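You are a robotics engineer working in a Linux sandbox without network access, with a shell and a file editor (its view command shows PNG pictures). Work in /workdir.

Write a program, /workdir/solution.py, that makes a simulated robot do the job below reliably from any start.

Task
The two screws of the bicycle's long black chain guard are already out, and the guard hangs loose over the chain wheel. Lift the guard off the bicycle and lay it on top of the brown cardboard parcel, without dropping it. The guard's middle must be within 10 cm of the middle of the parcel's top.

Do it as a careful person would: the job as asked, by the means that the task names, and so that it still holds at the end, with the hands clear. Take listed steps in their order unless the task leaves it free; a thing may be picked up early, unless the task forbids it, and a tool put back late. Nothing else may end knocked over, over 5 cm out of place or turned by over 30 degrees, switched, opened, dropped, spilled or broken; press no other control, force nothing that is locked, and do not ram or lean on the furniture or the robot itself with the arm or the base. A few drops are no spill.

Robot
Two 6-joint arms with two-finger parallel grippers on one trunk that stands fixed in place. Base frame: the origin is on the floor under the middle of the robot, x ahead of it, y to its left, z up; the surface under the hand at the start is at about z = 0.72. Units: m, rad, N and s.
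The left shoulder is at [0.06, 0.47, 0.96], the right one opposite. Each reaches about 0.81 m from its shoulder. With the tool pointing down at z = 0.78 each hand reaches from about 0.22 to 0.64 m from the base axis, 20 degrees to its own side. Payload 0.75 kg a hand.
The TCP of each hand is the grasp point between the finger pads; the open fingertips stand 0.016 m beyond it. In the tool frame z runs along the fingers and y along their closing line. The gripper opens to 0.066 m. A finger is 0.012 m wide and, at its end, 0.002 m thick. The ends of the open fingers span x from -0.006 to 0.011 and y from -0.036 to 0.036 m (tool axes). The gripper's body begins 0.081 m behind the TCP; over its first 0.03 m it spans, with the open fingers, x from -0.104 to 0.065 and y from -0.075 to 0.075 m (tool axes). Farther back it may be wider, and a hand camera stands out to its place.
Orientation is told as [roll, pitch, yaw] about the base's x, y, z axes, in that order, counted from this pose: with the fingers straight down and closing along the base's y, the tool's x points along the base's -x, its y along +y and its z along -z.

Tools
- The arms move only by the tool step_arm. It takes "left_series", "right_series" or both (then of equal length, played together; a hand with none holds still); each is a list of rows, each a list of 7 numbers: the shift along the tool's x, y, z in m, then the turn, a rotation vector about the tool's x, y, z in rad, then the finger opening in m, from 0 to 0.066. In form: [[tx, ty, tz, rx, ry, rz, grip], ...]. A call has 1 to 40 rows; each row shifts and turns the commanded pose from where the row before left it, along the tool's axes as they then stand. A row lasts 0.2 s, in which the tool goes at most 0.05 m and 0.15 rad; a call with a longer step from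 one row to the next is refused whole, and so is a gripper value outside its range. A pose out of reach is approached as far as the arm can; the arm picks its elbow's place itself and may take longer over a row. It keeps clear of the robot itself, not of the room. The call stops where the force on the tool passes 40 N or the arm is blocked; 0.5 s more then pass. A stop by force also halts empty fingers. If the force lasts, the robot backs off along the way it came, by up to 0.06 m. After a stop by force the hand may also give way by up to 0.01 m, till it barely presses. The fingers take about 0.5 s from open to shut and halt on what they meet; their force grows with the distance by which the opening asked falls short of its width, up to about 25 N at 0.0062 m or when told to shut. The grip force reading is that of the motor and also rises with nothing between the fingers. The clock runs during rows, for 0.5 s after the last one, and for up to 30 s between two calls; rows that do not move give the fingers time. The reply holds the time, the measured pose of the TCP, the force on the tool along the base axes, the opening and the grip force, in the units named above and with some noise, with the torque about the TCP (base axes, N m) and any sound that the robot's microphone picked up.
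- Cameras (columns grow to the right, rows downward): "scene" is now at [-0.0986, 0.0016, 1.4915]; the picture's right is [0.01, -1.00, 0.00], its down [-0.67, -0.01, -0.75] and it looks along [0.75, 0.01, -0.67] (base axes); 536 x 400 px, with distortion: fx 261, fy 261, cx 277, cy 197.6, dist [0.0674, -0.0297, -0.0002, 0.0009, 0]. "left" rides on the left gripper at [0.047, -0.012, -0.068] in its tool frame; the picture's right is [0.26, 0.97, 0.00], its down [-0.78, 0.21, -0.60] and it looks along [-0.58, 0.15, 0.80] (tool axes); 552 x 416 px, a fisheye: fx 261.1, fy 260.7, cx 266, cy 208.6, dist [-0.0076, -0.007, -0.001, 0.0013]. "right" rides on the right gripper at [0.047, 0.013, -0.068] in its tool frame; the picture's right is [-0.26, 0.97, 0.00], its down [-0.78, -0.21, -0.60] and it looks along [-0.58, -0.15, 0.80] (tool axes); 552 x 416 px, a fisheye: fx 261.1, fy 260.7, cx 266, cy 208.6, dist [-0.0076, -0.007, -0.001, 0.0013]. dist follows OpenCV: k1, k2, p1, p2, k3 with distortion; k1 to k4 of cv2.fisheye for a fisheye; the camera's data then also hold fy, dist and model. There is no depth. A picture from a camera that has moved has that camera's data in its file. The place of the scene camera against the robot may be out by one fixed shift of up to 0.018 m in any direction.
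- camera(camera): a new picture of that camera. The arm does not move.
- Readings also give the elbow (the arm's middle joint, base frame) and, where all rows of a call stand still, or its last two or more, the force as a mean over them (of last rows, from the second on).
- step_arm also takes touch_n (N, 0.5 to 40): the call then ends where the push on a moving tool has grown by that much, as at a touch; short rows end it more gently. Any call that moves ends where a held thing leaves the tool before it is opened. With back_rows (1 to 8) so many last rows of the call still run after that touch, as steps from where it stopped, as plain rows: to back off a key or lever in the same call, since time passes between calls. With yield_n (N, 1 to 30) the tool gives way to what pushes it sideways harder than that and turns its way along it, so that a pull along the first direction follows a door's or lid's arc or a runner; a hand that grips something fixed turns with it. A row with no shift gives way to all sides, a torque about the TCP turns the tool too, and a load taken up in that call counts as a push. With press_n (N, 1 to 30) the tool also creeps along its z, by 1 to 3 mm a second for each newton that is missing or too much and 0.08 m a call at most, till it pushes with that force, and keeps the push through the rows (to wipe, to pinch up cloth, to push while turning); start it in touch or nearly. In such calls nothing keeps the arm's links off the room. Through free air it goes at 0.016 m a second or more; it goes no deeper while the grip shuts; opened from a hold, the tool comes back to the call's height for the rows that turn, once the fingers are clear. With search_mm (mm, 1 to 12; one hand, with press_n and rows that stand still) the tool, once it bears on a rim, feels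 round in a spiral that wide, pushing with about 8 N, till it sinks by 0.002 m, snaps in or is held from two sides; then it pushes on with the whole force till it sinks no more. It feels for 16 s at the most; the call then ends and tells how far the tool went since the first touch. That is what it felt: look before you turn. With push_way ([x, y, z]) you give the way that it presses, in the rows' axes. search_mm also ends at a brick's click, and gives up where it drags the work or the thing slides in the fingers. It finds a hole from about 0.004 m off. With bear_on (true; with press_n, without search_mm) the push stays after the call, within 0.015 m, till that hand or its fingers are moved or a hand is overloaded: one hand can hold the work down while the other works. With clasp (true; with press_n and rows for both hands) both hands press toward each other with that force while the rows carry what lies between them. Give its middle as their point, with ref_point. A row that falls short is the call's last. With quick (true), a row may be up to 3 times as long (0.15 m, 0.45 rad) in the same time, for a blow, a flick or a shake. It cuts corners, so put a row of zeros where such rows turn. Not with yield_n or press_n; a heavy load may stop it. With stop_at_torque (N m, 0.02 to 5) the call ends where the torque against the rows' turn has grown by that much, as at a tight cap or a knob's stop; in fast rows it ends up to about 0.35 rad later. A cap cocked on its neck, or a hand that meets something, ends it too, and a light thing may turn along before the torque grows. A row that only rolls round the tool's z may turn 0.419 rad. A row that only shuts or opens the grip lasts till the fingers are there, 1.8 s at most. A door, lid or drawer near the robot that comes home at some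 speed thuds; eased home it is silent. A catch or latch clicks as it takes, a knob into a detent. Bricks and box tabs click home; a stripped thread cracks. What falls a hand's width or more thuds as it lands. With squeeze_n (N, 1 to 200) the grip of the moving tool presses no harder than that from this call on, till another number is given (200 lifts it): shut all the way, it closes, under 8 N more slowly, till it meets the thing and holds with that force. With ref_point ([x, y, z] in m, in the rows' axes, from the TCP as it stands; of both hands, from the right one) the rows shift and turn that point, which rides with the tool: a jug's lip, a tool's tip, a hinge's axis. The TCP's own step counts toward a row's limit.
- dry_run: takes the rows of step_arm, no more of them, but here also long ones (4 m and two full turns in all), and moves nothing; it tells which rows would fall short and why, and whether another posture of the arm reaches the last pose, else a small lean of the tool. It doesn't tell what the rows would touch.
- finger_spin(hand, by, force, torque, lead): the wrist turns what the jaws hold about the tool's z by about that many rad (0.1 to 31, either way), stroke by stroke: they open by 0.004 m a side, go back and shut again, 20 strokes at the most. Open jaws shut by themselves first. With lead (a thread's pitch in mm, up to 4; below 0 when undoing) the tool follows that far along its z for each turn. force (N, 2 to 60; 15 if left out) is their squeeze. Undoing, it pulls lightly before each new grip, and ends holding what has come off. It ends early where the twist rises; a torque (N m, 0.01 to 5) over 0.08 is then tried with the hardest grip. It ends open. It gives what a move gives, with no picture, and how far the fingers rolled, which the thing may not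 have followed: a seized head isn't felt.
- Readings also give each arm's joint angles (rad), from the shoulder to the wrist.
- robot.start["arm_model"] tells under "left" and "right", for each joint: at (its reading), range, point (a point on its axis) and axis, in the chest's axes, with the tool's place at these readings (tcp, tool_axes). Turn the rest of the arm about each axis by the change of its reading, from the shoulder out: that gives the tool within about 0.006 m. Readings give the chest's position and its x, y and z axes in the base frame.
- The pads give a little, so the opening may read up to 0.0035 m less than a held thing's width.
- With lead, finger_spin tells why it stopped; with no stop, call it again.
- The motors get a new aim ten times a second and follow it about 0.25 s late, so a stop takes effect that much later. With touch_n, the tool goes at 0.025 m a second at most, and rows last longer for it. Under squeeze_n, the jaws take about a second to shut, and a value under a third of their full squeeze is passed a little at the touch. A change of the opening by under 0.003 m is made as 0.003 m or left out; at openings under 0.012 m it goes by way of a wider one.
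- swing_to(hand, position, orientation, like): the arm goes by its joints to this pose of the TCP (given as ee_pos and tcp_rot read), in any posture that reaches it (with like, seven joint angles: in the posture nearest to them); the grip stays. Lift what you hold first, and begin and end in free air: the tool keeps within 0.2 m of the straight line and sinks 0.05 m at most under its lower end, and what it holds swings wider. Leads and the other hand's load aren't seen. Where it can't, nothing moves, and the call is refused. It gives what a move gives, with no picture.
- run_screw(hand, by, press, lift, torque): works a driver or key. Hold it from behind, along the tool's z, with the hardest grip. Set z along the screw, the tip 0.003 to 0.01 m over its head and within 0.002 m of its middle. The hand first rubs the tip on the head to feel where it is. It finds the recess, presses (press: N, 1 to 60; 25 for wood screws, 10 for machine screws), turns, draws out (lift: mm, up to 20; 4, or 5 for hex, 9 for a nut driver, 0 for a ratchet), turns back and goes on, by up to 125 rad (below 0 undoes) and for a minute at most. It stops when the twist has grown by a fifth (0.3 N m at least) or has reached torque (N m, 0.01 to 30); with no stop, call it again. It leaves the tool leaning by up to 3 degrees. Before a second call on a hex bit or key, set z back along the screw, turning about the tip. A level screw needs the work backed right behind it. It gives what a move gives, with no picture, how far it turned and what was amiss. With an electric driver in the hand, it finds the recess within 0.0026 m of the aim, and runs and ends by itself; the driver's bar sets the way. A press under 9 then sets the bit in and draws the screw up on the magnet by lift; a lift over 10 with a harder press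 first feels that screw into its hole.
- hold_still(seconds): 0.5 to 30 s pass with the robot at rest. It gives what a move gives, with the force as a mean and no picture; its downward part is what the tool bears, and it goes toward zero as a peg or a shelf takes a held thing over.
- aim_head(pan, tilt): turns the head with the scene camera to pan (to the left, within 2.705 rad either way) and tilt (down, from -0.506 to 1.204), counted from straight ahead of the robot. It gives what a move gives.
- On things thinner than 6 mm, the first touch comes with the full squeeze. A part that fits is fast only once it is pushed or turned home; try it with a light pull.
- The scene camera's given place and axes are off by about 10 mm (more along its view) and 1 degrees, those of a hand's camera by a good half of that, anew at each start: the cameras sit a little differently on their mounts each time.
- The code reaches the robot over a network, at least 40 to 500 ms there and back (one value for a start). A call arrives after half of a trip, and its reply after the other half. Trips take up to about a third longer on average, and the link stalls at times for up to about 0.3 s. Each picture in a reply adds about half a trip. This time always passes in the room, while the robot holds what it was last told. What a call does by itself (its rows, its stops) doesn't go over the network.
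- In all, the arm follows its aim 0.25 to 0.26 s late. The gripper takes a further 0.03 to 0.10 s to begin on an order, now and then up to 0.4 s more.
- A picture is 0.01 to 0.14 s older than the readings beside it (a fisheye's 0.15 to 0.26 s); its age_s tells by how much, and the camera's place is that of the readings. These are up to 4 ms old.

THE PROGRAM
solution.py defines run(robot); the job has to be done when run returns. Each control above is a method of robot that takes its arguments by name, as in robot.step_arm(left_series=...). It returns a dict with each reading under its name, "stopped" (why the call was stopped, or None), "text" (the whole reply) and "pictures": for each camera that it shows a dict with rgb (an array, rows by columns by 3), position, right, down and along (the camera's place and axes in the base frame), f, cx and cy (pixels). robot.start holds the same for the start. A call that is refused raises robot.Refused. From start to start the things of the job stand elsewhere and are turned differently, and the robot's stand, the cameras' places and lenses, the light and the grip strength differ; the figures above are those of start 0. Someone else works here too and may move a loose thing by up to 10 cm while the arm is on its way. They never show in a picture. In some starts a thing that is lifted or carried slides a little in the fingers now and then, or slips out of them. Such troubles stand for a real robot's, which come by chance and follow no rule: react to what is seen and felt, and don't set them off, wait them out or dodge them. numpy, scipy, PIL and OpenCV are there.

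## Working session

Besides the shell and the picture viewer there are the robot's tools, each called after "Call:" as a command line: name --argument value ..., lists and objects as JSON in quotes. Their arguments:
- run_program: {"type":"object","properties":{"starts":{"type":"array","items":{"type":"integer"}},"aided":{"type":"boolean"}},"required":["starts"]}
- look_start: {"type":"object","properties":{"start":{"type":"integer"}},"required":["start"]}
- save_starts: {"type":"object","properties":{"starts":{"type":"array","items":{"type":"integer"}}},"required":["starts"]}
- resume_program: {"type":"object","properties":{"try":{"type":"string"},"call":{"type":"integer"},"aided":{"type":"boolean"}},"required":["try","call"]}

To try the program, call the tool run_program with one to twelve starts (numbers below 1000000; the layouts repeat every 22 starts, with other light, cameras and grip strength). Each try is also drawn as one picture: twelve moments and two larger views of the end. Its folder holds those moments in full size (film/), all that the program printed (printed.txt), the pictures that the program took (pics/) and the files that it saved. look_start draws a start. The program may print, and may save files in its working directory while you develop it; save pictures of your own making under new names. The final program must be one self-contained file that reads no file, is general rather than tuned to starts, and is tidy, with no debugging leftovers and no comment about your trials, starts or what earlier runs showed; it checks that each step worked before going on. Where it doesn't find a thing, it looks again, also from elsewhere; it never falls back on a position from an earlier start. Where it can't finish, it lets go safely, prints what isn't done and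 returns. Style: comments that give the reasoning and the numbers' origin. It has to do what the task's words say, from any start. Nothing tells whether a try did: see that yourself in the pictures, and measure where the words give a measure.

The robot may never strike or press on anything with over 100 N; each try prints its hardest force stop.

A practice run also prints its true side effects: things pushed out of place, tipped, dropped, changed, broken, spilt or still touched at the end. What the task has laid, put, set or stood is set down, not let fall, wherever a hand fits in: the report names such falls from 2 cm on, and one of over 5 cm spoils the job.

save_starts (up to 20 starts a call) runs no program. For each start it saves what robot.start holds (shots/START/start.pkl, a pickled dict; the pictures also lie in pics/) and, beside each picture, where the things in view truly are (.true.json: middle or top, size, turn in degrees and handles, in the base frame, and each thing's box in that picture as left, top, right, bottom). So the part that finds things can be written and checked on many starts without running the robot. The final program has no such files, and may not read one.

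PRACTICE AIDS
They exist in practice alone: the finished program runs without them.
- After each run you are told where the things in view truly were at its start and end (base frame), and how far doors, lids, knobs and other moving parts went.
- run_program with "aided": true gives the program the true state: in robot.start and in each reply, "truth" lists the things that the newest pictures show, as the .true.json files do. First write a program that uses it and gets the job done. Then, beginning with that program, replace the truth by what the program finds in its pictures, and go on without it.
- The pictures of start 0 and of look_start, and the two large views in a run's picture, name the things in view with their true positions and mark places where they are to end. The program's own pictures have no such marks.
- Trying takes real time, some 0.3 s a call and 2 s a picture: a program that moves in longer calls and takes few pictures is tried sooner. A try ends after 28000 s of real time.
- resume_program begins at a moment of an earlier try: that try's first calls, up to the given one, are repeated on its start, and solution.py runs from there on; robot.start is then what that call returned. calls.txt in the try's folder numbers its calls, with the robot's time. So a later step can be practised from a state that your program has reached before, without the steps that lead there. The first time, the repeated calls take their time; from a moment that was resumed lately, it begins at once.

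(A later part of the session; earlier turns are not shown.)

```bash
cd /workdir/dev; cat p5_find.py
```

```text
# ---------------------------------------------------------------- finding things

def standing(xs, ys, yaws, T=np.eye(4)):
    """All poses that T takes when it is turned about the vertical and shifted over a grid."""
    x, y, yaw = (grid.ravel() for grid in np.meshgrid(xs, ys, yaws))
    return pose(about(Z, yaw), np.column_stack([x, y, 0 * x])) @ T


def upright(T, height):
    """T set level at this height."""
    return pose(turn(np.arctan2(T[1, 0], T[0, 0]) * Z), [*T[:2, 3], height])


def leaders(poses, merits, count, apart):
    """The best poses, leaving out those within `apart` (m) of a better one."""
    marks, merits, best = apply(poses, np.array([[-0.2, 0, 0], [0.2, 0, 0]])), merits.copy(), []
    for _ in range(count):
        i = merits.argmax()
        best.append(poses[i])
        merits[np.linalg.norm(marks - marks[i], axis=-1).max(1) < apart] = -np.inf
    return best


def sampled(view, chart, poses, points):
    """Mean of a chart over a model's points, for each of many poses."""
    return np.concatenate([chart[view.cell(view.project(apply(part, points)))].mean(1)
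                           for part in np.array_split(poses, len(poses) // 4000 + 1)])


def dark_streaks(view, width):
    """1 where the picture is much darker than its surroundings within `width` px."""
    disc = cv2.getStructuringElement(cv2.MORPH_ELLIPSE, (width, width))
    around = cv2.morphologyEx(view.grey, cv2.MORPH_CLOSE, disc)
    return np.clip(3 * (1 - view.grey / (around + 0.05)) - 0.9, 0, 1) * (view.grey < 0.45)


def find_bicycle(view):
    """The bicycle's pose, from its dark tubes and tyres; None if nothing fits."""
    streaks = dark_streaks(view, 27)
    chart = np.where(view.usable, cv2.GaussianBlur(streaks, (0, 0), 5), 0.15)
    poses = standing(np.arange(0.3, 1.1, 0.04), np.arange(-0.9, 0.9, 0.03), np.radians(np.arange(-170, -9, 4)))
    # The guard's side has to face the robot; seen end on, the bicycle would fit any one streak.
    poses = poses[(unit(poses[:, :2, 3] - view.eye[:2]) * poses[:, :2, 1]).sum(1) > 0.3]
    fits = [align(view, BICYCLE, T, [0.03, 0.03, 0.012, 0.015, 0.015, 0.05], Bicycle.CRANK, swarm=1200)
            for T in leaders(poses, sampled(view, chart, poses, BICYCLE.spine), 4, 0.08)]
    T, support = max(fits, key=lambda fit: fit[1])
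    if support < 0.42:
        return None
    # It stands level; a tilt in the fit is the camera's, so only the crank's place is kept.
    return upright(pose(T[:3, :3], apply(T, Bicycle.CRANK)), 0)


def find_parcel(view):
    """The pose of the parcel's top: the box that covers most cardboard and least counter."""
    count, _, boxes, middles = cv2.connectedComponentsWithStats((view.cardboard > 0.5).astype(np.uint8))
    worth = (view.cardboard - (1 - view.cardboard) * np.clip((view.grey - 0.4) * 5, 0, 1)) * view.usable
    worth = np.ascontiguousarray(worth[::2, ::2], np.float32)

    def cover(corners):
        mask = np.zeros(worth.shape, np.uint8)
        cv2.fillConvexPoly(mask, cv2.convexHull(np.int32(np.clip(corners, -999, 999) * 4)), 1, shift=3)
        return cv2.mean(worth, mask)[0] * cv2.countNonZero(mask)

    best, most = None, 0
    for blob in 1 + np.argsort(-boxes[1:, 4])[:2]:
        ray = view.rays(middles[blob])[0]
        if ray[2] > -0.2:
            continue
        x, y, _ = view.eye + ray * (TABLE + 0.7 * Parcel.HEIGHT - view.eye[2]) / ray[2]
        near = np.arange(-0.1, 0.101, 0.02)
        poses = standing(x + near, y + near, np.radians(np.arange(0, 180, 12)),
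                         pose(position=(TABLE + Parcel.HEIGHT) * Z))
        merits = [cover(corners) for corners in view.project(apply(poses, PARCEL.corners))]
        if max(merits) > most:
            best, most = poses[np.argmax(merits)], max(merits)
    if best is None:
        return None
    T, support = align(view, PARCEL, best, [0.015, 0.015, 0.005, 0.015, 0.015, 0.1], swarm=1000)
    return upright(T, TABLE + Parcel.HEIGHT) if support > 0.45 else None


def known_dark(view, bicycle, before):
    """1 where the bicycle is, or where an earlier picture already showed something dark."""
    known = np.zeros(view.grey.shape, np.uint8)
    for u, v in view.project(BICYCLE.balls(bicycle)[:, :3]):
        cv2.circle(known, (int(u), int(v)), 5, 1, -1)
    if before is None:
        return known
    # The head only turns between pictures, so any likely distance maps one onto the other.
    rays = view.rays(np.indices(known.shape)[::-1].reshape(2, -1).T)
    cells = before.cell(before.project(view.eye + 0.85 * rays))
    dark = cv2.dilate(dark_streaks(before, 45), np.ones((5, 5))) > 0.3
    return np.where(before.usable[cells], dark[cells], known.ravel()).reshape(known.shape)


def find_guard(view, bicycle, last, before):
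    """The guard's pose: on the bicycle, about where it last was, or lying anywhere; or None."""
    T, support = align(view, LIT_GUARD, bicycle @ Bicycle.HANGING, [0.012] * 3 + [0.04, 0.03, 0.03], swarm=1200)
    if support > 0.62:
        return T
    dark = cv2.GaussianBlur(dark_streaks(view, 45), (0, 0), 1.5)
    known = known_dark(view, bicycle, before)
    inside = np.where(view.usable, np.where(known, 0.4 * dark, dark), 0.3)
    outside = dark * view.usable * (1 - known)
    fringe = np.vstack([GUARD.sheet[::12, 0] + 0.02 * GUARD.sheet[::12, 2] * [1, 1, 0],
                        GUARD.bend[::12, 0] + 0.025 * GUARD.bend[::12, 2]])
    fringe = fringe[[cv2.pointPolygonTest(GUARD.plate, tuple(p[:2]), True) < -0.01 for p in fringe]]

    def merit(poses):
        """Dark within the outline and none just outside it."""
        return sampled(view, inside, poses, GUARD.inside[::2]) - 0.7 * sampled(view, outside, poses, fringe)

    # Height, and (roll, pitch): face up, face down or on its flange on the counter; leaning on
    # something; or on the parcel, where face up it rests like a roof.
    rests = ((0.02, [(0, 0), (180, 0), (-90, 0)]), (0.09, product((0, 180), (-25, 0, 25))),
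             (Parcel.HEIGHT + 0.012, [(20, 0), (180, 0)]))
    spots, starts = standing(np.arange(0.16, 1, 0.02), np.arange(-0.9, 0.9, 0.02), [0]), []
    for height, attitudes in rests:
        places = shifted(spots, (TABLE + height) * Z)
        places = places[np.argsort(-sampled(view, inside, places, 0.01 * np.eye(3)))[:200]]
        turns = np.concatenate([standing([0], [0], np.radians(np.arange(0, 360, 6)),
                                         pose(Rotation.from_euler("xy", attitude, degrees=True).as_matrix()))
                                for attitude in attitudes]) @ pose(position=-Guard.WEIGHT)
        poses = (places[:, None] @ turns).reshape(-1, 4, 4)
        starts += leaders(poses, merit(poses), 4, 0.04)
    fits = [align(view, GUARD, T, [0.012] * 3 + [0.2, 0.1, 0.06], swarm=1000)
            for T in starts + ([] if last is None else [last])]
    scores = merit(np.array([T for T, _ in fits])) + [support for _, support in fits]
    DBG.scores = scores, fits
    return fits[scores.argmax()][0] if scores.max() > 0.95 else None
```

```bash
cd /workdir/dev; cat p1_geom.py p2_view.py
```

```text
from itertools import product

import cv2
import numpy as np
from numpy.linalg import inv as inverse
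from scipy.ndimage import map_coordinates
from scipy.spatial import cKDTree
from scipy.spatial.transform import Rotation

X, Y, Z = np.eye(3)
HANDS = ("left", "right")
DOWN = np.diag([-1.0, 1, -1])                # tool axes at a read orientation of zero
TABLE = 0.72                                # height of the counter (robot's description)


# ---------------------------------------------------------------- poses (4 x 4 matrices)

def unit(v):
    v = np.asarray(v, float)
    return v / (np.linalg.norm(v, axis=-1, keepdims=True) + 1e-12)


def pose(rotation=np.eye(3), position=(0, 0, 0)):
    """One pose, or a stack of them where either part is a stack."""
    T = np.zeros(np.broadcast_shapes(np.shape(rotation)[:-2], np.shape(position)[:-1]) + (4, 4))
    T[..., :3, :3], T[..., :3, 3], T[..., 3, 3] = rotation, position, 1
    return T


def turn(vector):
    vector = np.asarray(vector, float)
    return Rotation.from_rotvec(vector.reshape(-1, 3)).as_matrix().reshape(vector.shape + (3,))


def turn_of(rotation):
    return Rotation.from_matrix(rotation).as_rotvec()


def about(axis, angles):
    return turn(np.multiply.outer(angles, axis))


def apply(T, points):
    """Points carried by one pose, or by each pose of a stack."""
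    points = np.asarray(points)
    moved = np.atleast_2d(points) @ np.swapaxes(T[..., :3, :3], -1, -2) + T[..., None, :3, 3]
    return moved[..., 0, :] if points.ndim == 1 else moved


def shifted(T, by):
    return pose(T[..., :3, :3], T[..., :3, 3] + by)


def backed(tool, by):
    """The tool drawn back along its fingers."""
    return shifted(tool, -by * tool[..., :3, 2])


def axes(z, y):
    """The rotation with this z axis whose y axis is nearest to y."""
    z = unit(z)
    x = unit(np.cross(y, z))
    return np.column_stack([x, np.cross(z, x), z])


def nudged(T, steps, pivot):
    """T after steps (shift, turn about pivot), all in T's own axes; one step or a stack."""
    steps = np.asarray(steps)
    R = turn(steps[..., 3:])
    return T @ pose(R, steps[..., :3] + pivot - R @ pivot)


def along(corners, step):
    """Evenly spaced points on a polyline, and the direction at each."""
    corners = np.asarray(corners, float)
    legs = np.diff(corners, axis=0)
    run = np.r_[0, np.cumsum(np.linalg.norm(legs, axis=1))]
    count = max(1, round(run[-1] / step))
    at = (np.arange(count) + 0.5) * run[-1] / count
    points = np.column_stack([np.interp(at, run, c) for c in corners.T])
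    return points, unit(legs[np.searchsorted(run, at) - 1])


# ---------------------------------------------------------------- pictures

BINS = 16                                   # directions of an edge's bright side


class View:
    """One picture, its lens, and maps of its edges."""

    def __init__(self, picture):
        self.lens = picture
        frame = np.column_stack([picture["right"], picture["down"], picture["along"]])
        self.place = pose(Rotation.from_matrix(frame).as_matrix(), picture["position"])
        rgb = np.asarray(picture["rgb"], np.float32)
        self.height, self.width = rgb.shape[:2]
        self.usable = np.zeros(rgb.shape[:2], np.uint8)
        self.usable[2:-2, 2:-2] = 1
        if picture.get("model") == "fisheye":   # its picture is black beyond 285 px
            v, u = np.indices(rgb.shape[:2])
            self.usable[np.hypot(u - picture["cx"], v - picture["cy"]) > 278] = 0
        # The counter is white marble, so the brightest tenth gives exposure and colour cast.
        grey = rgb.mean(2)
        white = rgb[grey >= np.percentile(grey[self.usable > 0], 90)].mean(0)
        self.colour = cv2.GaussianBlur(rgb / (white + 1), (0, 0), 1.0)
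        self.grey = self.colour.mean(2)
        # Cardboard: red exceeds blue by 0.11 to 0.17 of the sum, and green lies half way.
        red, green, blue = np.moveaxis(self.colour, -1, 0)
        warmth = (red - blue) / (3 * self.grey + 0.05)
        self.cardboard = (np.clip((warmth - 0.05) / 0.04, 0, 1) * (self.grey > 0.24)
                          * (np.abs(green - 0.55 * red - 0.45 * blue) < 0.27 * (red - blue)))
        # Gold on black: a spot, under 30 px wide, that is warmer than all around it.
        spots = cv2.morphologyEx(cv2.GaussianBlur(red - blue, (0, 0), 2), cv2.MORPH_TOPHAT, np.ones((31, 31)))
        self.gold = cv2.GaussianBlur(np.clip(spots / 0.06, 0, 1), (0, 0), 3)
        # The root lifts the weak edges between black parts.
        lifted = np.sqrt(self.grey + 0.01)
        self.slope = [cv2.Sobel(lifted, cv2.CV_32F, *d, scale=1 / 8) for d in ((1, 0), (0, 1))]
        self.fields = {}

    @property
    def eye(self):
        return self.place[:3, 3]

    def project(self, points):
        """Pixels of base-frame points; what the lens cannot see lands far outside."""
        k = self.lens["dist"]
        x, y, z = np.moveaxis((points - self.eye) @ self.place[:3, :3], -1, 0)
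        if self.lens.get("model") == "fisheye":
            r = np.hypot(x, y) + 1e-9
            angle = np.minimum(np.arctan2(r, z), 1.5)
            a2 = angle * angle
            gain = angle * (1 + a2 * (k[0] + a2 * (k[1] + a2 * (k[2] + a2 * k[3])))) / r
            u, v = x * gain, y * gain
        else:
            z = np.maximum(z, 1e-3)
            x, y = x / z, y / z
            r2 = np.minimum(x * x + y * y, 2.5)     # the polynomial folds back farther out
            gain = 1 + r2 * (k[0] + r2 * (k[1] + r2 * k[4]))
            u = x * gain + 2 * k[2] * x * y + k[3] * (r2 + 2 * x * x)
            v = y * gain + 2 * k[3] * x * y + k[2] * (r2 + 2 * y * y)
        return np.stack([self.lens["f"] * u + self.lens["cx"],
                         self.lens["fy"] * v + self.lens["cy"]], -1)

    def rays(self, pixels):
        """Base-frame directions of pixels."""
        lens = self.lens
        K = np.array([[lens["f"], 0, lens["cx"]], [0, lens["fy"], lens["cy"]], [0, 0, 1]])
        model = cv2.fisheye if lens.get("model") == "fisheye" else cv2
        flat = model.undistortPoints(np.asarray(pixels, float).reshape(-1, 1, 2), K,
                                     np.asarray(lens["dist"], float))[:, 0]
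        return unit(np.column_stack([flat, np.ones(len(flat))])) @ self.place[:3, :3].T

    def cell(self, pixels):
        """Row and column of pixels; those outside fall on the unusable border."""
        return (np.clip(pixels[..., 1] + 0.5, 0, self.height - 1).astype(int),
                np.clip(pixels[..., 0] + 0.5, 0, self.width - 1).astype(int))

    def sees(self, points):
        return self.usable[self.cell(self.project(points))] > 0

    def bright(self, points):
        """The share of points that lie on something too bright to be black paint."""
        cells = self.cell(self.project(points))
        return (np.clip((self.grey[cells] - 0.45) * 5, 0, 1) * self.usable[cells]).mean(-1)

    def hide_balls(self, balls):
        """Marks balls, given as rows (x, y, z, radius), as blocking the view."""
        for ball, at in zip(balls, self.project(balls[:, :3])):
            x, y, z = (ball[:3] - self.eye) @ self.place[:3, :3]
            if z > 0 and np.abs(at).max() < 2000:
                size = self.lens["f"] * ball[3] / np.linalg.norm([x, y, z])
                cv2.circle(self.usable, tuple(map(int, at)), int(size), 0, -1)
        self.fields = {}

    def hide(self, points, margin):
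        """Marks the hull of these points, widened by margin (px), as blocking the view."""
        hull = cv2.convexHull(np.clip(self.project(points), -3000, 3000).astype(np.int32))
        cv2.fillConvexPoly(self.usable, hull, 0)
        cv2.polylines(self.usable, [hull], True, 0, 2 * margin)
        self.fields = {}

    def field(self, spread):
        """Per direction: how well an edge within about `spread` px supports an outline."""
        if not self.fields:
            gx, gy = self.slope
            size = np.hypot(gx, gy) + 1e-9
            v, u = np.indices(size.shape, np.float32)
            crest = np.ones(size.shape, bool)
            for side in (1, -1):
                crest &= size >= cv2.remap(size, u + side * gx / size, v + side * gy / size,
                                           cv2.INTER_LINEAR)
            # Saturating at a step of some 4 % of white makes faint and strong edges count alike.
            strength = crest * self.usable * size ** 2 / (size ** 2 + 0.014 ** 2)
            bearing = np.arctan2(gy, gx)
            lobes = np.array([strength * np.exp(12 * (np.cos(bearing - b * 2 * np.pi / BINS) - 1))
                              for b in range(BINS)], np.float32)
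            # The background is mostly, but not always, the brighter side.
            self.fields[0] = lobes + 0.6 * np.roll(lobes, BINS // 2, 0)
        if spread not in self.fields:
            lobes = np.array([cv2.GaussianBlur(m, (0, 0), spread) for m in self.fields[0]])
            lobes = np.minimum(lobes * spread * 2.5, 1)
            lobes -= 0.7 * lobes.mean(0)            # clutter fits every direction, so none
            lobes[:, self.usable == 0] = 0.15       # hidden parts speak neither for nor against
            self.fields[spread] = lobes
        return self.fields[spread]


def edge_strip(corners, outward, step):
    """Rows (point, direction, outward direction) along an edge of a model."""
    points, ahead = along(corners, step)
    out = outward(points, ahead) if callable(outward) else np.broadcast_to(outward, points.shape)
    return np.stack([points, ahead, out], 1)


def outline(view, edges, T):
    """Pixels, outward normals and pixels per metre of model edges at one pose or a stack."""
    at = view.project(apply(T, edges[:, 0]))
    ahead = view.project(apply(T, edges[:, 0] + 1e-3 * edges[:, 1])) - at
    out = view.project(apply(T, edges[:, 0] + 1e-3 * edges[:, 2])) - at
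    normal = unit(ahead[..., ::-1] * [1, -1])
    normal *= np.where((normal * out).sum(-1, keepdims=True) < 0, -1, 1)
    return at, normal, 1e3 * np.linalg.norm(ahead, axis=-1)


def bin_of(normal):
    return np.round(np.arctan2(normal[..., 1], normal[..., 0]) * BINS / 2 / np.pi).astype(int) % BINS


def thinned(view, edges, T, count):
    """At most `count` edge points in sight, spread evenly over the picture."""
    at, _, scale = outline(view, edges, T)
    run = np.cumsum(scale * view.usable[view.cell(at)])
    if run[-1] <= 0:
        return edges[:0]
    return edges[np.unique(np.searchsorted(run, (np.arange(count) + 0.5) * run[-1] / count))]


def leverage(view, edges, T, pivot):
    """Outline, and how many pixels each point moves outward per unit of each step of T."""
    at, normal, _ = outline(view, edges, T)
    moved = view.project(apply(nudged(T, 1e-4 * np.eye(6), pivot), edges[:, 0]))
    return at, normal, ((moved - at) * normal).sum(-1).T / 1e-4


def nearest_edges(view, at, normal, reach):
    """Offset (px) along each normal of the best edge within reach, and its weight."""
    offsets = np.arange(-reach - 1, reach + 1.01, 0.5)
    tangent = normal[:, ::-1] * [1, -1]
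    grid = (at[:, None, None] + offsets[:, None, None] * normal[:, None, None]
            + np.arange(-2, 3)[:, None] * tangent[:, None, None])
    gx, gy = (map_coordinates(s, [grid[..., 1], grid[..., 0]], order=1).mean(2) for s in view.slope)
    across = gx * normal[:, :1] + gy * normal[:, 1:]
    size = np.abs(across)
    before, peak, after = size[:, :-2], size[:, 1:-1], size[:, 2:]
    weight = (peak ** 2 / (peak ** 2 + 0.01 ** 2) * (peak >= before) * (peak >= after)
              * (peak / (np.hypot(gx, gy)[:, 1:-1] + 1e-9)) ** 8
              * np.where(across[:, 1:-1] > 0, 1, 0.7) * np.exp(-(offsets[1:-1] / reach) ** 2))
    best = np.arange(len(at)), weight.argmax(1)
    fine = 0.25 * (after - before)[best] / ((2 * peak - before - after)[best] + 1e-9)
    return offsets[1:-1][best[1]] + np.clip(fine, -0.25, 0.25), weight[best] * view.usable[view.cell(at)]


def align(view, model, T, doubt, pivot=np.zeros(3), spreads=(8, 5, 3, 2), swarm=2500):
    """Moves a model from about T until its outline lies on the picture's edges.

    `doubt` holds the standard deviations of T (shift, turn about pivot; own axes). A swarm
    of poses is narrowed on ever sharper edge maps, which gets past the bicycle's many false
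    edges; least squares then gives the last fraction of a pixel. Returns the pose and the
    share of the outline that edges bear out.
    """
    doubt, pivot = np.asarray(doubt, float), np.asarray(pivot, float)
    prior = np.diag(doubt ** -2.0)
    chance = np.random.default_rng(0)
    steps = chance.normal(size=(3 * swarm, 6)) * doubt
    steps[0] = 0
    best = steps[0]
    for spread in np.repeat(spreads, 2):
        now = nudged(T, best, pivot)
        edges = thinned(view, model.edges(apply(inverse(now), view.eye)), now, 110)
        if len(edges) < 12:
            return T, 0.0
        _, normal, lever = leverage(view, edges, now, pivot)
        poses = nudged(T, steps, pivot)
        cells = view.cell(view.project(apply(poses, edges[:, 0])))
        merit = view.field(spread)[(bin_of(normal), *cells)].mean(1)
        merit -= model.misfit(view, poses) + 0.004 * ((steps / doubt) ** 2).sum(1)
        leaders = steps[np.argsort(-merit)[:swarm // 40]]
        best = leaders[0]
        # Offspring scatter such that their outlines move by about the present spread.
        scatter = np.linalg.inv(lever.T @ lever / len(lever) / (0.4 * spread) ** 2 + 4 * prior)
        steps = np.vstack([leaders, np.repeat(leaders, 40, 0)
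                           + chance.normal(size=(40 * len(leaders), 6)) @ np.linalg.cholesky(scatter).T])
    for reach in (4, 3, 3, 2, 2, 2):
        now = nudged(T, best, pivot)
        edges = thinned(view, model.edges(apply(inverse(now), view.eye)), now, 250)
        if len(edges) < 12:
            return T, 0.0
        at, normal, lever = leverage(view, edges, now, pivot)
        offset, weight = nearest_edges(view, at, normal, reach)
        # Neighbouring points err together, so each counts as if it were 3 px uncertain.
        trust = lever.T * weight / (1 + (2 * offset / reach) ** 2) / 3.0 ** 2
        best = best + np.linalg.solve(trust @ lever + prior, trust @ offset - prior @ best)
    # A short piece of outline fits almost anywhere, so it counts as part of 180 px at least.
    length = np.minimum(np.linalg.norm(np.diff(at, axis=0), axis=1), 8).sum()
    return nudged(T, best, pivot), np.mean((weight > 0.25) & (np.abs(offset) < 1.5)) * min(length / 180, 1)
```

```bash
cd /workdir/dev; cat p3_models.py p3b_models.py; cat g1.py data.py dbgrun.py
```

```text
# ---------------------------------------------------------------- shapes

class Fingers:
    """The fingertips' outline as the hand camera sees it, in the tool frame."""

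    def __init__(self, opening):
        self.opening = opening

    def side(self, sign, points):
        return (np.asarray(points) + [0, self.opening / 2, 0]) * [1, sign, 1]

    def edges(self, eye):
        # Measured in hand-camera pictures: the back of a finger, its end, the edge of its pad.
        lines = (([[0.0085, 0.0022, 0.0174], [0.0162, 0.0177, -0.02]], X + Y),
                 ([[0.0085, 0, 0.0174], [-0.001, 0, 0.0174]], Z),
                 ([[-0.001, 0, 0.0174], [-0.0214, 0.0054, -0.04]], -X - Y))
        return np.concatenate([edge_strip(self.side(s, line), out * [1, s, 1], 0.001)
                               for s in (1, -1) for line, out in lines])

    def hulls(self):
        """Point sets whose hulls cover the fingers: a wedge and a root for each."""
        wedge = [[0.0085, 0, 0.0174], [-0.001, 0, 0.0174], [0.0085, 0.0022, 0.0174],
                 [0.018, 0.002, -0.026], [0.018, 0.021, -0.026], [-0.017, 0.004, -0.026]]
        root = [[x, y, z] for x in (-0.028, 0.025) for y in (0.007, 0.029) for z in (-0.06, -0.1)]
        root = wedge[3:] + root + [[0.025, y, -0.035] for y in (0.007, 0.029)]
        return [self.side(s, part) for s in (1, -1) for part in (wedge, root)]

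    def misfit(self, view, poses):
        return 0.0


class Guard:
    """The chain guard: a flat plate shaped like a hockey stick, with a flange along its top.

    Its frame lies in the middle of its 0.498 x 0.111 x 0.031 m box: x to the curved nose,
    y to the flange, z out of the lettered face. The outline was measured in close pictures.
    """

    FACE, RIM, TOP, ROUND = 0.0155, -0.0145, 0.0555, 0.005
    WEIGHT = np.array([0.025, 0.026, 0.01])     # the centroid of plate and flange
    BACK = np.array([[-0.249, 0.044], [-0.248, 0.05], [-0.2424, 0.0555], [0.138, 0.0555]]
                    + [[0.138 + 0.111 * np.sin(a), -0.0555 + 0.111 * np.cos(a)]
                       for a in np.radians(np.arange(10, 91, 10))])
    BELLY = np.array([[0.249, -0.0555], [0.2166, -0.0555], [0.2056, -0.035], [0.19, -0.018],
                      [0.166, -0.0016], [0.145, 0.005], [0.124, 0.006], [0.108, -0.003],
                      [0.094, -0.0204], [0, -0.01], [-0.1, 0.0053], [-0.18, 0.023],
                      [-0.243, 0.0373], [-0.249, 0.044]])

    LOGO = np.array([0.084, 0.0215, FACE])      # a gold hexagon, 22 x 16 mm, beside the lettering

    def __init__(self, lit=False, dark=True):
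        """`lit`: it hangs upright, so the glossy flange is much brighter than the face.

        `dark`: it looks black, which it does not at the glancing view of the hand that holds it.
        """
        self.lit, self.dark = lit, dark

        def left_of(points, ahead):
            return np.cross(Z, ahead)

        def at(line, z):
            return np.column_stack([line, np.full(len(line), z)])

        self.bend = edge_strip(at(self.BACK, self.FACE - self.ROUND), left_of, 0.002)
        self.bend[:, 0] -= self.ROUND * self.bend[:, 2]         # the axis of the rounded corner
        self.sheet = np.concatenate([
            edge_strip(at(self.BACK, self.RIM), -Z, 0.002),
            edge_strip(at(self.BELLY, self.FACE), left_of, 0.002)] + [
            edge_strip([[*end, self.RIM], [*end, self.FACE - self.ROUND]], -Y, 0.002)
            for end in self.BACK[[0, -1]]])
        sixths = np.radians(np.arange(0, 361, 60))
        hexagon = self.LOGO[:2] + np.column_stack([0.011 * np.cos(sixths), 0.009 * np.sin(sixths)])
        self.print = np.concatenate([edge_strip(at(line, self.FACE), left_of, 0.001) for line in (
            hexagon, [[0.066, 0.029], [-0.006, 0.029]], [[0.007, 0.0135], [0.054, 0.0135]])])
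        self.plate = np.vstack([self.BACK, self.BELLY]).astype(np.float32)
        spine = self.bend[5::12]
        self.inside = np.vstack([spine[:, 0] - 0.004 * spine[:, 2] + self.ROUND * Z,
                                 spine[4:, 0] - 0.024 * spine[4:, 2] + self.ROUND * Z])
        self.body = np.vstack([self.sheet[::5, 0], self.bend[::5, 0], self.inside])

    def balls(self, T):
        """Rows (x, y, z, radius) that cover the guard at T."""
        points = apply(T, self.body[::3])
        return np.column_stack([points, np.full(len(points), 0.005)])

    def covered(self, points, eye):
        """Which points the guard's own plate or flange hides from the eye."""
        sight = unit(eye - points)
        run = (self.FACE - points[:, 2]) / sight[:, 2]
        hidden = np.array([r > 0.004 and cv2.pointPolygonTest(self.plate, tuple(p), False) > 0
                           for r, p in zip(run, points[:, :2] + run[:, None] * sight[:, :2])])
        legs, gap = np.diff(self.BACK, axis=0), self.BACK[:-1] - points[:, None, :2]
        cross = sight[:, :1] * legs[:, 1] - sight[:, 1:2] * legs[:, 0] + 1e-12
        run = (gap[..., 0] * legs[:, 1] - gap[..., 1] * legs[:, 0]) / cross
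        share = (gap[..., 0] * sight[:, 1:2] - gap[..., 1] * sight[:, :1]) / cross
        depth = points[:, 2:] + run * sight[:, 2:]
        return hidden | ((run > 0.004) & (share >= 0) & (share <= 1)
                         & (depth > self.RIM) & (depth < self.FACE - self.ROUND)).any(1)

    def edges(self, eye):
        """The edges in sight; the rounded corner counts where it is the silhouette, or lit."""
        centre, ahead, out = np.moveaxis(self.bend, 1, 0)
        sight = eye - centre
        graze = unit(np.cross(ahead, sight))
        graze *= np.sign((graze * (out + Z)).sum(1, keepdims=True))
        flange, face = (sight * out).sum(1) > self.ROUND, eye[2] > self.FACE
        edges = [self.sheet, np.stack([centre + self.ROUND * graze, ahead, graze], 1)[flange != face]]
        for i in np.flatnonzero(np.diff(flange[10:])) + 10:     # where the flange curves out of sight
            top = centre[i] + self.ROUND * out[i]
            edges.append(edge_strip([top, [*top[:2], self.RIM]], out[i], 0.002))
        if self.lit and face:
            edges.append(np.stack([centre + self.ROUND * unit(out + Z), ahead, out - Z], 1)[flange])
        if self.lit and unit(eye - self.LOGO)[2] > 0.2:
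            edges.append(self.print)
        edges = np.concatenate(edges)
        return edges[~self.covered(edges[:, 0], eye)]

    def misfit(self, view, poses):
        cost = view.bright(apply(poses, self.inside)) * self.dark
        if self.lit and unit(apply(inverse(poses[0]), view.eye) - self.LOGO)[2] > 0.2:
            cost -= 0.2 * view.gold[view.cell(view.project(apply(poses, self.LOGO)))]
        return cost



def arc(centre, axis, radius, first=0, last=360):
    """Corners of an upright ring; angles in degrees, counted upward from the forward side."""
    ahead = unit(np.cross(axis, Z))
    angles = np.radians(np.linspace(first, last, round((last - first) / 10) + 1))[:, None]
    return centre + radius * (np.cos(angles) * ahead + np.sin(angles) * np.cross(ahead, unit(axis)))


class Bicycle:
    """The bicycle on its stand as tubes (corners, radius), measured in rectified pictures.

    Its frame lies on the floor under the crank axle: x forward, y to the rider's left, z up.
    """

    REAR, CRANK, FRONT = np.array([[-0.5, 0, 1.112], [0, 0, 1.058], [0.618, -0.04, 1.063]])
    STEERED = [0.61, 0.75, 0.27]                # the front axle
    # Unscrewed, the guard drops onto the crank's boss: tail 25 degrees down, top leaning out.
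    HANGING = pose(axes([0.094, -0.957, -0.276], [-0.409, -0.289, 0.866]), [-0.126, -0.057, 1.022])
    PLAIN = [(arc(REAR, Y, 0.327, 195, 345), 0.022),            # rear tyre
             (arc(REAR, Y, 0.338, 0, 180), 0.033),              # and with its mudguard
             (arc(FRONT, STEERED, 0.327, 170, 390), 0.021),     # front tyre
             ([[-0.04, 0, 1.16], [-0.24, 0, 1.68]], 0.015),     # seat tube
             ([[0.09, 0, 1.145], [0.39, 0, 1.43]], 0.015),      # down tube
             ([[-0.48, -0.055, 1.14], [-0.22, -0.02, 1.55]], 0.009)]    # seat stay
    OTHER = [(arc(FRONT, STEERED, 0.34, 30, 170), 0.033),       # front mudguard
             ([[0.09, 0, 1.145], CRANK, [-0.04, 0, 1.16]], 0.018),
             ([[0.618, -0.04, 1.063], [0.52, -0.03, 1.17], [0.42, 0, 1.39]], 0.055),    # fork
             ([[0.42, 0, 1.39], [0.28, 0, 1.72]], 0.035),       # head tube
             ([[0.33, 0, 1.6], [-0.22, 0, 1.62]], 0.016),       # top tube
             ([[0.28, 0, 1.72], [0.17, -0.16, 1.7], [0, -0.07, 1.63]], 0.04),   # handlebar
             ([[-0.87, -0.06, 1.52], [-0.27, -0.06, 1.52]], 0.02),      # rack
             ([[-0.6, -0.07, 1.52], [-0.5, -0.07, 1.112]], 0.01),
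             ([[-0.5, -0.085, 1.11], [-0.5, 0.085, 1.11]], 0.04),       # rear hub
             ([[-0.5, -0.075, 1.11], [-0.452, -0.138, 0.73], [-0.452, 0.138, 0.73]], 0.014),   # stand
             ([[0, -0.025, 1.058], [-0.15, -0.032, 1.078], [-0.5, -0.055, 1.112]], 0.011),
             ([[0, -0.047, 1.154], [-0.5, -0.047, 1.15]], 0.006),       # chain
             ([[0, -0.047, 0.96], [-0.5, -0.047, 1.07]], 0.006),
             (arc(CRANK - 0.047 * Y, Y, 0.096), 0.006),                 # chain wheel
             (arc(CRANK - 0.047 * Y, Y, 0.05), 0.006),
             ([[0, -0.08, 1.058], CRANK], 0.018),
             ([[0, -0.085, 1.058], [-0.135, -0.09, 0.942]], 0.009),     # crank
             ([[-0.158, -0.12, 0.942], [-0.158, -0.19, 0.942], [-0.112, -0.19, 0.942],
               [-0.112, -0.12, 0.942]], 0.018),                         # pedal
             (arc(REAR, Y, 0.23), 0.02), (arc(REAR, Y, 0.13), 0.03),    # spokes
             (arc(FRONT, STEERED, 0.23), 0.02), (arc(FRONT, STEERED, 0.13), 0.03)]

    def __init__(self):
        self.tubes = [(*along(corners, 0.004), radius) for corners, radius in self.PLAIN]
        self.spine = np.vstack([points[::8] for points, _, _ in self.tubes])

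    def edges(self, eye):
        """Both silhouettes of the tubes that stand out plainly."""
        strips = []
        for points, ahead, radius in self.tubes:
            out = unit(np.cross(ahead, eye - points))
            strips += [np.stack([points + s * radius * out, ahead, s * out], 1) for s in (1, -1)]
        return np.concatenate(strips)

    def misfit(self, view, poses):
        return view.bright(apply(poses, self.spine))

    def balls(self, T):
        """Rows (x, y, z, radius) that cover the bicycle standing at T."""
        parts = [(along(corners, 0.006)[0], radius) for corners, radius in self.PLAIN + self.OTHER]
        return np.vstack([np.column_stack([apply(T, p), np.full(len(p), r)]) for p, r in parts])


class Parcel:
    """The cardboard box, 0.30 x 0.22 x 0.15 m, about the middle of its top."""

    HALF, HEIGHT = np.array([0.15, 0.11]), 0.15

    def __init__(self):
        ring = np.array([[1, 1], [-1, 1], [-1, -1], [1, -1]]) * self.HALF
        self.top = np.column_stack([ring, np.zeros(4)])
        self.corners = np.vstack([self.top, self.top - self.HEIGHT * Z])

    def box(self, T):
        return shifted(T, -self.HEIGHT / 2 * T[:3, 2]), np.r_[self.HALF, self.HEIGHT / 2]

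    def edges(self, eye):
        """The top's four edges, and the foot and outer uprights of the sides in sight."""
        ends = list(zip(self.top, np.roll(self.top, -1, 0)))
        normals = [unit(a + b) for a, b in ends]
        seen = [(eye - a) @ n > 0 for (a, _), n in zip(ends, normals)]
        down, strips = -self.HEIGHT * Z, []
        for i, ((a, b), normal) in enumerate(zip(ends, normals)):
            strips.append(edge_strip([a, b], Z if seen[i] else normal, 0.003))
            if seen[i]:
                strips.append(edge_strip([a + down, b + down], -Z, 0.003))
                strips += [edge_strip([c, c + down], unit(c - d), 0.003) for c, d, hidden in
                           ((a, b, not seen[i - 1]), (b, a, not seen[(i + 1) % 4])) if hidden]
        return np.concatenate(strips)

    def misfit(self, view, poses):
        """Cardboard has to lie just inside the top's edges, and none well outside the box."""
        inner = along(np.vstack([self.top, self.top[:1]]) * 0.88, 0.04)[0]
        cells = view.cell(view.project(apply(poses, inner)))
        return 0.5 * ((1 - view.cardboard[cells]) * view.usable[cells]).mean(-1)


GUARD, LIT_GUARD, HELD_GUARD = Guard(), Guard(lit=True), Guard(dark=False)
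BICYCLE, PARCEL = Bicycle(), Parcel()
from mock import *
import glob,multiprocessing as mp
np.set_printoptions(precision=2,suppress=True,linewidth=200)
CASES={'035_start133':(.327,-.327,.885),'035_start135':(.505,-.074,.866),'035_start138':(.454,-.11,.866),'039_start264':(.449,-.062,.866),'039_start276':(.422,-.189,.885),'039_start278':(.367,-.126,.885),'039_start283':(.457,-.228,.885),8:0,30:0,206:0,228:0,250:0}
def mk(l):
    v=View(l[1]);v.place=l[2];v.usable=l[3];return v
def one(k):
    if isinstance(k,int): v=Job(Robot(k)).overview();b=None;B=find_bicycle(v);t=truth(k)['chain guard']['centre']
    else:
        L=[l for l in pickle.load(open(f'../runs/{k}/log.pkl','rb')) if l[0]=='survey'];b=mk(L[0]);v=mk(L[1]);B=find_bicycle(b);t=CASES[k]
    t0=time.time();G=ns['find_guard'](v,B,None,b);sc,fits=D.scores;i=np.argsort(-sc)
    o=f'{k} {time.time()-t0:.0f}s '+' '.join(f'{sc[j]:.2f}/{fits[j][1]:.2f}{(1000*(fits[j][0][:3,3]-t)).astype(int)}z{fits[j][0][2,2]:.1f}' for j in i[:3])
    far=[sc[j] for j in i if np.linalg.norm(fits[j][0][:2,3]-t[:2])>.2];o+=f' far{max(far+[0]):.2f}';G=fits[i[0]][0]
    return o,draw(v,[(apply(G,GUARD.edges(apply(inverse(G),v.eye))[::3,0]),(0,255,0))],mask=False,text=str(k))
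if __name__=='__main__':
    with mp.Pool(2) as p: R=p.map(one,list(CASES))
    print('\n'.join(r[0] for r in R));save(mont([r[1] for r in R],4,(400,300)))
from dbg import *
globals().update(load('p1_geom.py','p2_view.py','p3_models.py','p3b_models.py','p4_arm.py','p5_find.py','p6_hand.py','p7_plan.py'))
from fing import mount
MOUNT={h:mount(h) for h in HANDS}
def gpose(tilt=106,yaw=-92,exz=.418,c=(.605,.323,1.022)):
    ex=np.r_[np.sqrt(1-exz**2)*np.array([np.cos(np.radians(yaw)),np.sin(np.radians(yaw))]),exz]
    h=unit(np.cross(ex,[0,0,1]));u=np.cross(h,ex);s=np.cos(np.radians(tilt))/u[2];ez=h*np.sqrt(1-s*s)+u*s
    return pose(np.c_[ex,np.cross(ez,ex),ez],c)
def calib(start,h):
    v=View(pickle.load(open(f'../shots/{start}/start.pkl','rb'))['pictures'][h]);v.place=MOUNT[h]
    T,s=align(v,Fingers(.066),np.eye(4),[.005,.004,.005,.006,.006,.006],v.eye,swarm=800);return inverse(T)@MOUNT[h]
def handview(p,h,M,w=.066):
    v=View(p);tool=v.place@inverse(MOUNT[h]);v.place=tool@M;v.tool=tool
    for P in Fingers(w).hulls(): v.hide(apply(tool,P),5)
    return v
def pics(run): return [(c,p) for r in pickle.load(open(f'../runs/{run}/log.pkl','rb')) for c,p in r['pictures'].items()]
def runpic(run,name):
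    import json,glob
    d=glob.glob(f'../runs/{run}*/pics')[0];j=json.load(open(f'{d}/{name}.json'));j['rgb']=cv2.imread(f'{d}/{name}.png')[...,::-1]
    if 'fx' in j: j['f']=j['fx']
    return j
import pickle
def note(*a):
    with open('dbg.txt','a') as f: print(*a,file=f)
class DBG:
    LOG=[];ROUNDS=4
    @staticmethod
    def survey(job,v):
        DBG.LOG.append(('survey',v.lens,v.place,v.usable,job.guard,'guard'));pickle.dump(DBG.LOG,open('log.pkl','wb'))
        note(f'[{len(DBG.LOG)-1}] survey',np.round(1000*job.guard[:3,3]).astype(int),np.round(1000*job.parcel[:2,3]).astype(int))
    @staticmethod
    def say(*a): note(*[str(x)[:110] for x in a])
    @staticmethod
    def fit(tag,hand,v,N,s,m='guard'):
        DBG.LOG.append((tag,v.lens,v.place,v.usable,N,m));pickle.dump(DBG.LOG,open('log.pkl','wb'))
        o=f'[{len(DBG.LOG)-1}] {tag} {s:.2f}'
        if m!='parcel' and hand:
            I=inverse(hand.tool)@N;T=inverse(I)
            o+=f' '+','.join(f'{1000*x:.0f}' for x in T[:3,3])+(' z'+','.join(f'{100*x:.0f}' for x in T[:3,2]) if tag=='hold' else '')
        else: o+=f' {np.round(N[:3,3],3)} tilt{np.degrees(np.arccos(min(N[2,2],1))):.0f}'
        note(o)
    @staticmethod
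    def place(job,T,c):
        g=inverse(job.parcel)@T@job.held;note(f'place c{c:.1f} at{np.round(1000*g[:3,3]).astype(int)} roll{np.degrees(np.arccos(g[2,2])):.0f} yaw{np.degrees(np.arctan2(g[1,0],g[0,0])):.0f}')
    @staticmethod
    def truth(job):
        if 'truth' in job.robot.start:
            g={t['name']:t for t in job.robot.camera(camera='scene')['truth']}.get('chain guard',{});note('   truth',g.get('centre'),g.get('yaw'),g.get('tilt'),g.get('foot_top_z'))
    @staticmethod
    def variant(V):
        import os,re
        k=int(re.findall(r'start(\d+)',os.getcwd())[-1])//22;note('variant',V[k%len(V)]);return V[k%len(V)]
    @staticmethod
    def step(job,hand,goal,stopped):
        o=f" {stopped[:60] if stopped else ''}{np.round(1000*(hand.tool[:3,3]-goal[:3,3])).astype(int)} {np.round(np.degrees(turn_of(hand.tool[:3,:3]@goal[:3,:3].T))).astype(int)} w{hand.width*1000:.0f}"
        if 'truth' in job.robot.start:
            t={t['name']:t for t in job.robot.camera(camera='scene')['truth']};g=t.get('chain guard')
            if g: o+=f" {np.round(1000*np.array(g['centre'])).astype(int)} {g['yaw']:.0f} {g['tilt']} {g['foot_top_z']} cr{t.get('pedal crank',{}).get('now')}"
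        note(o)
```

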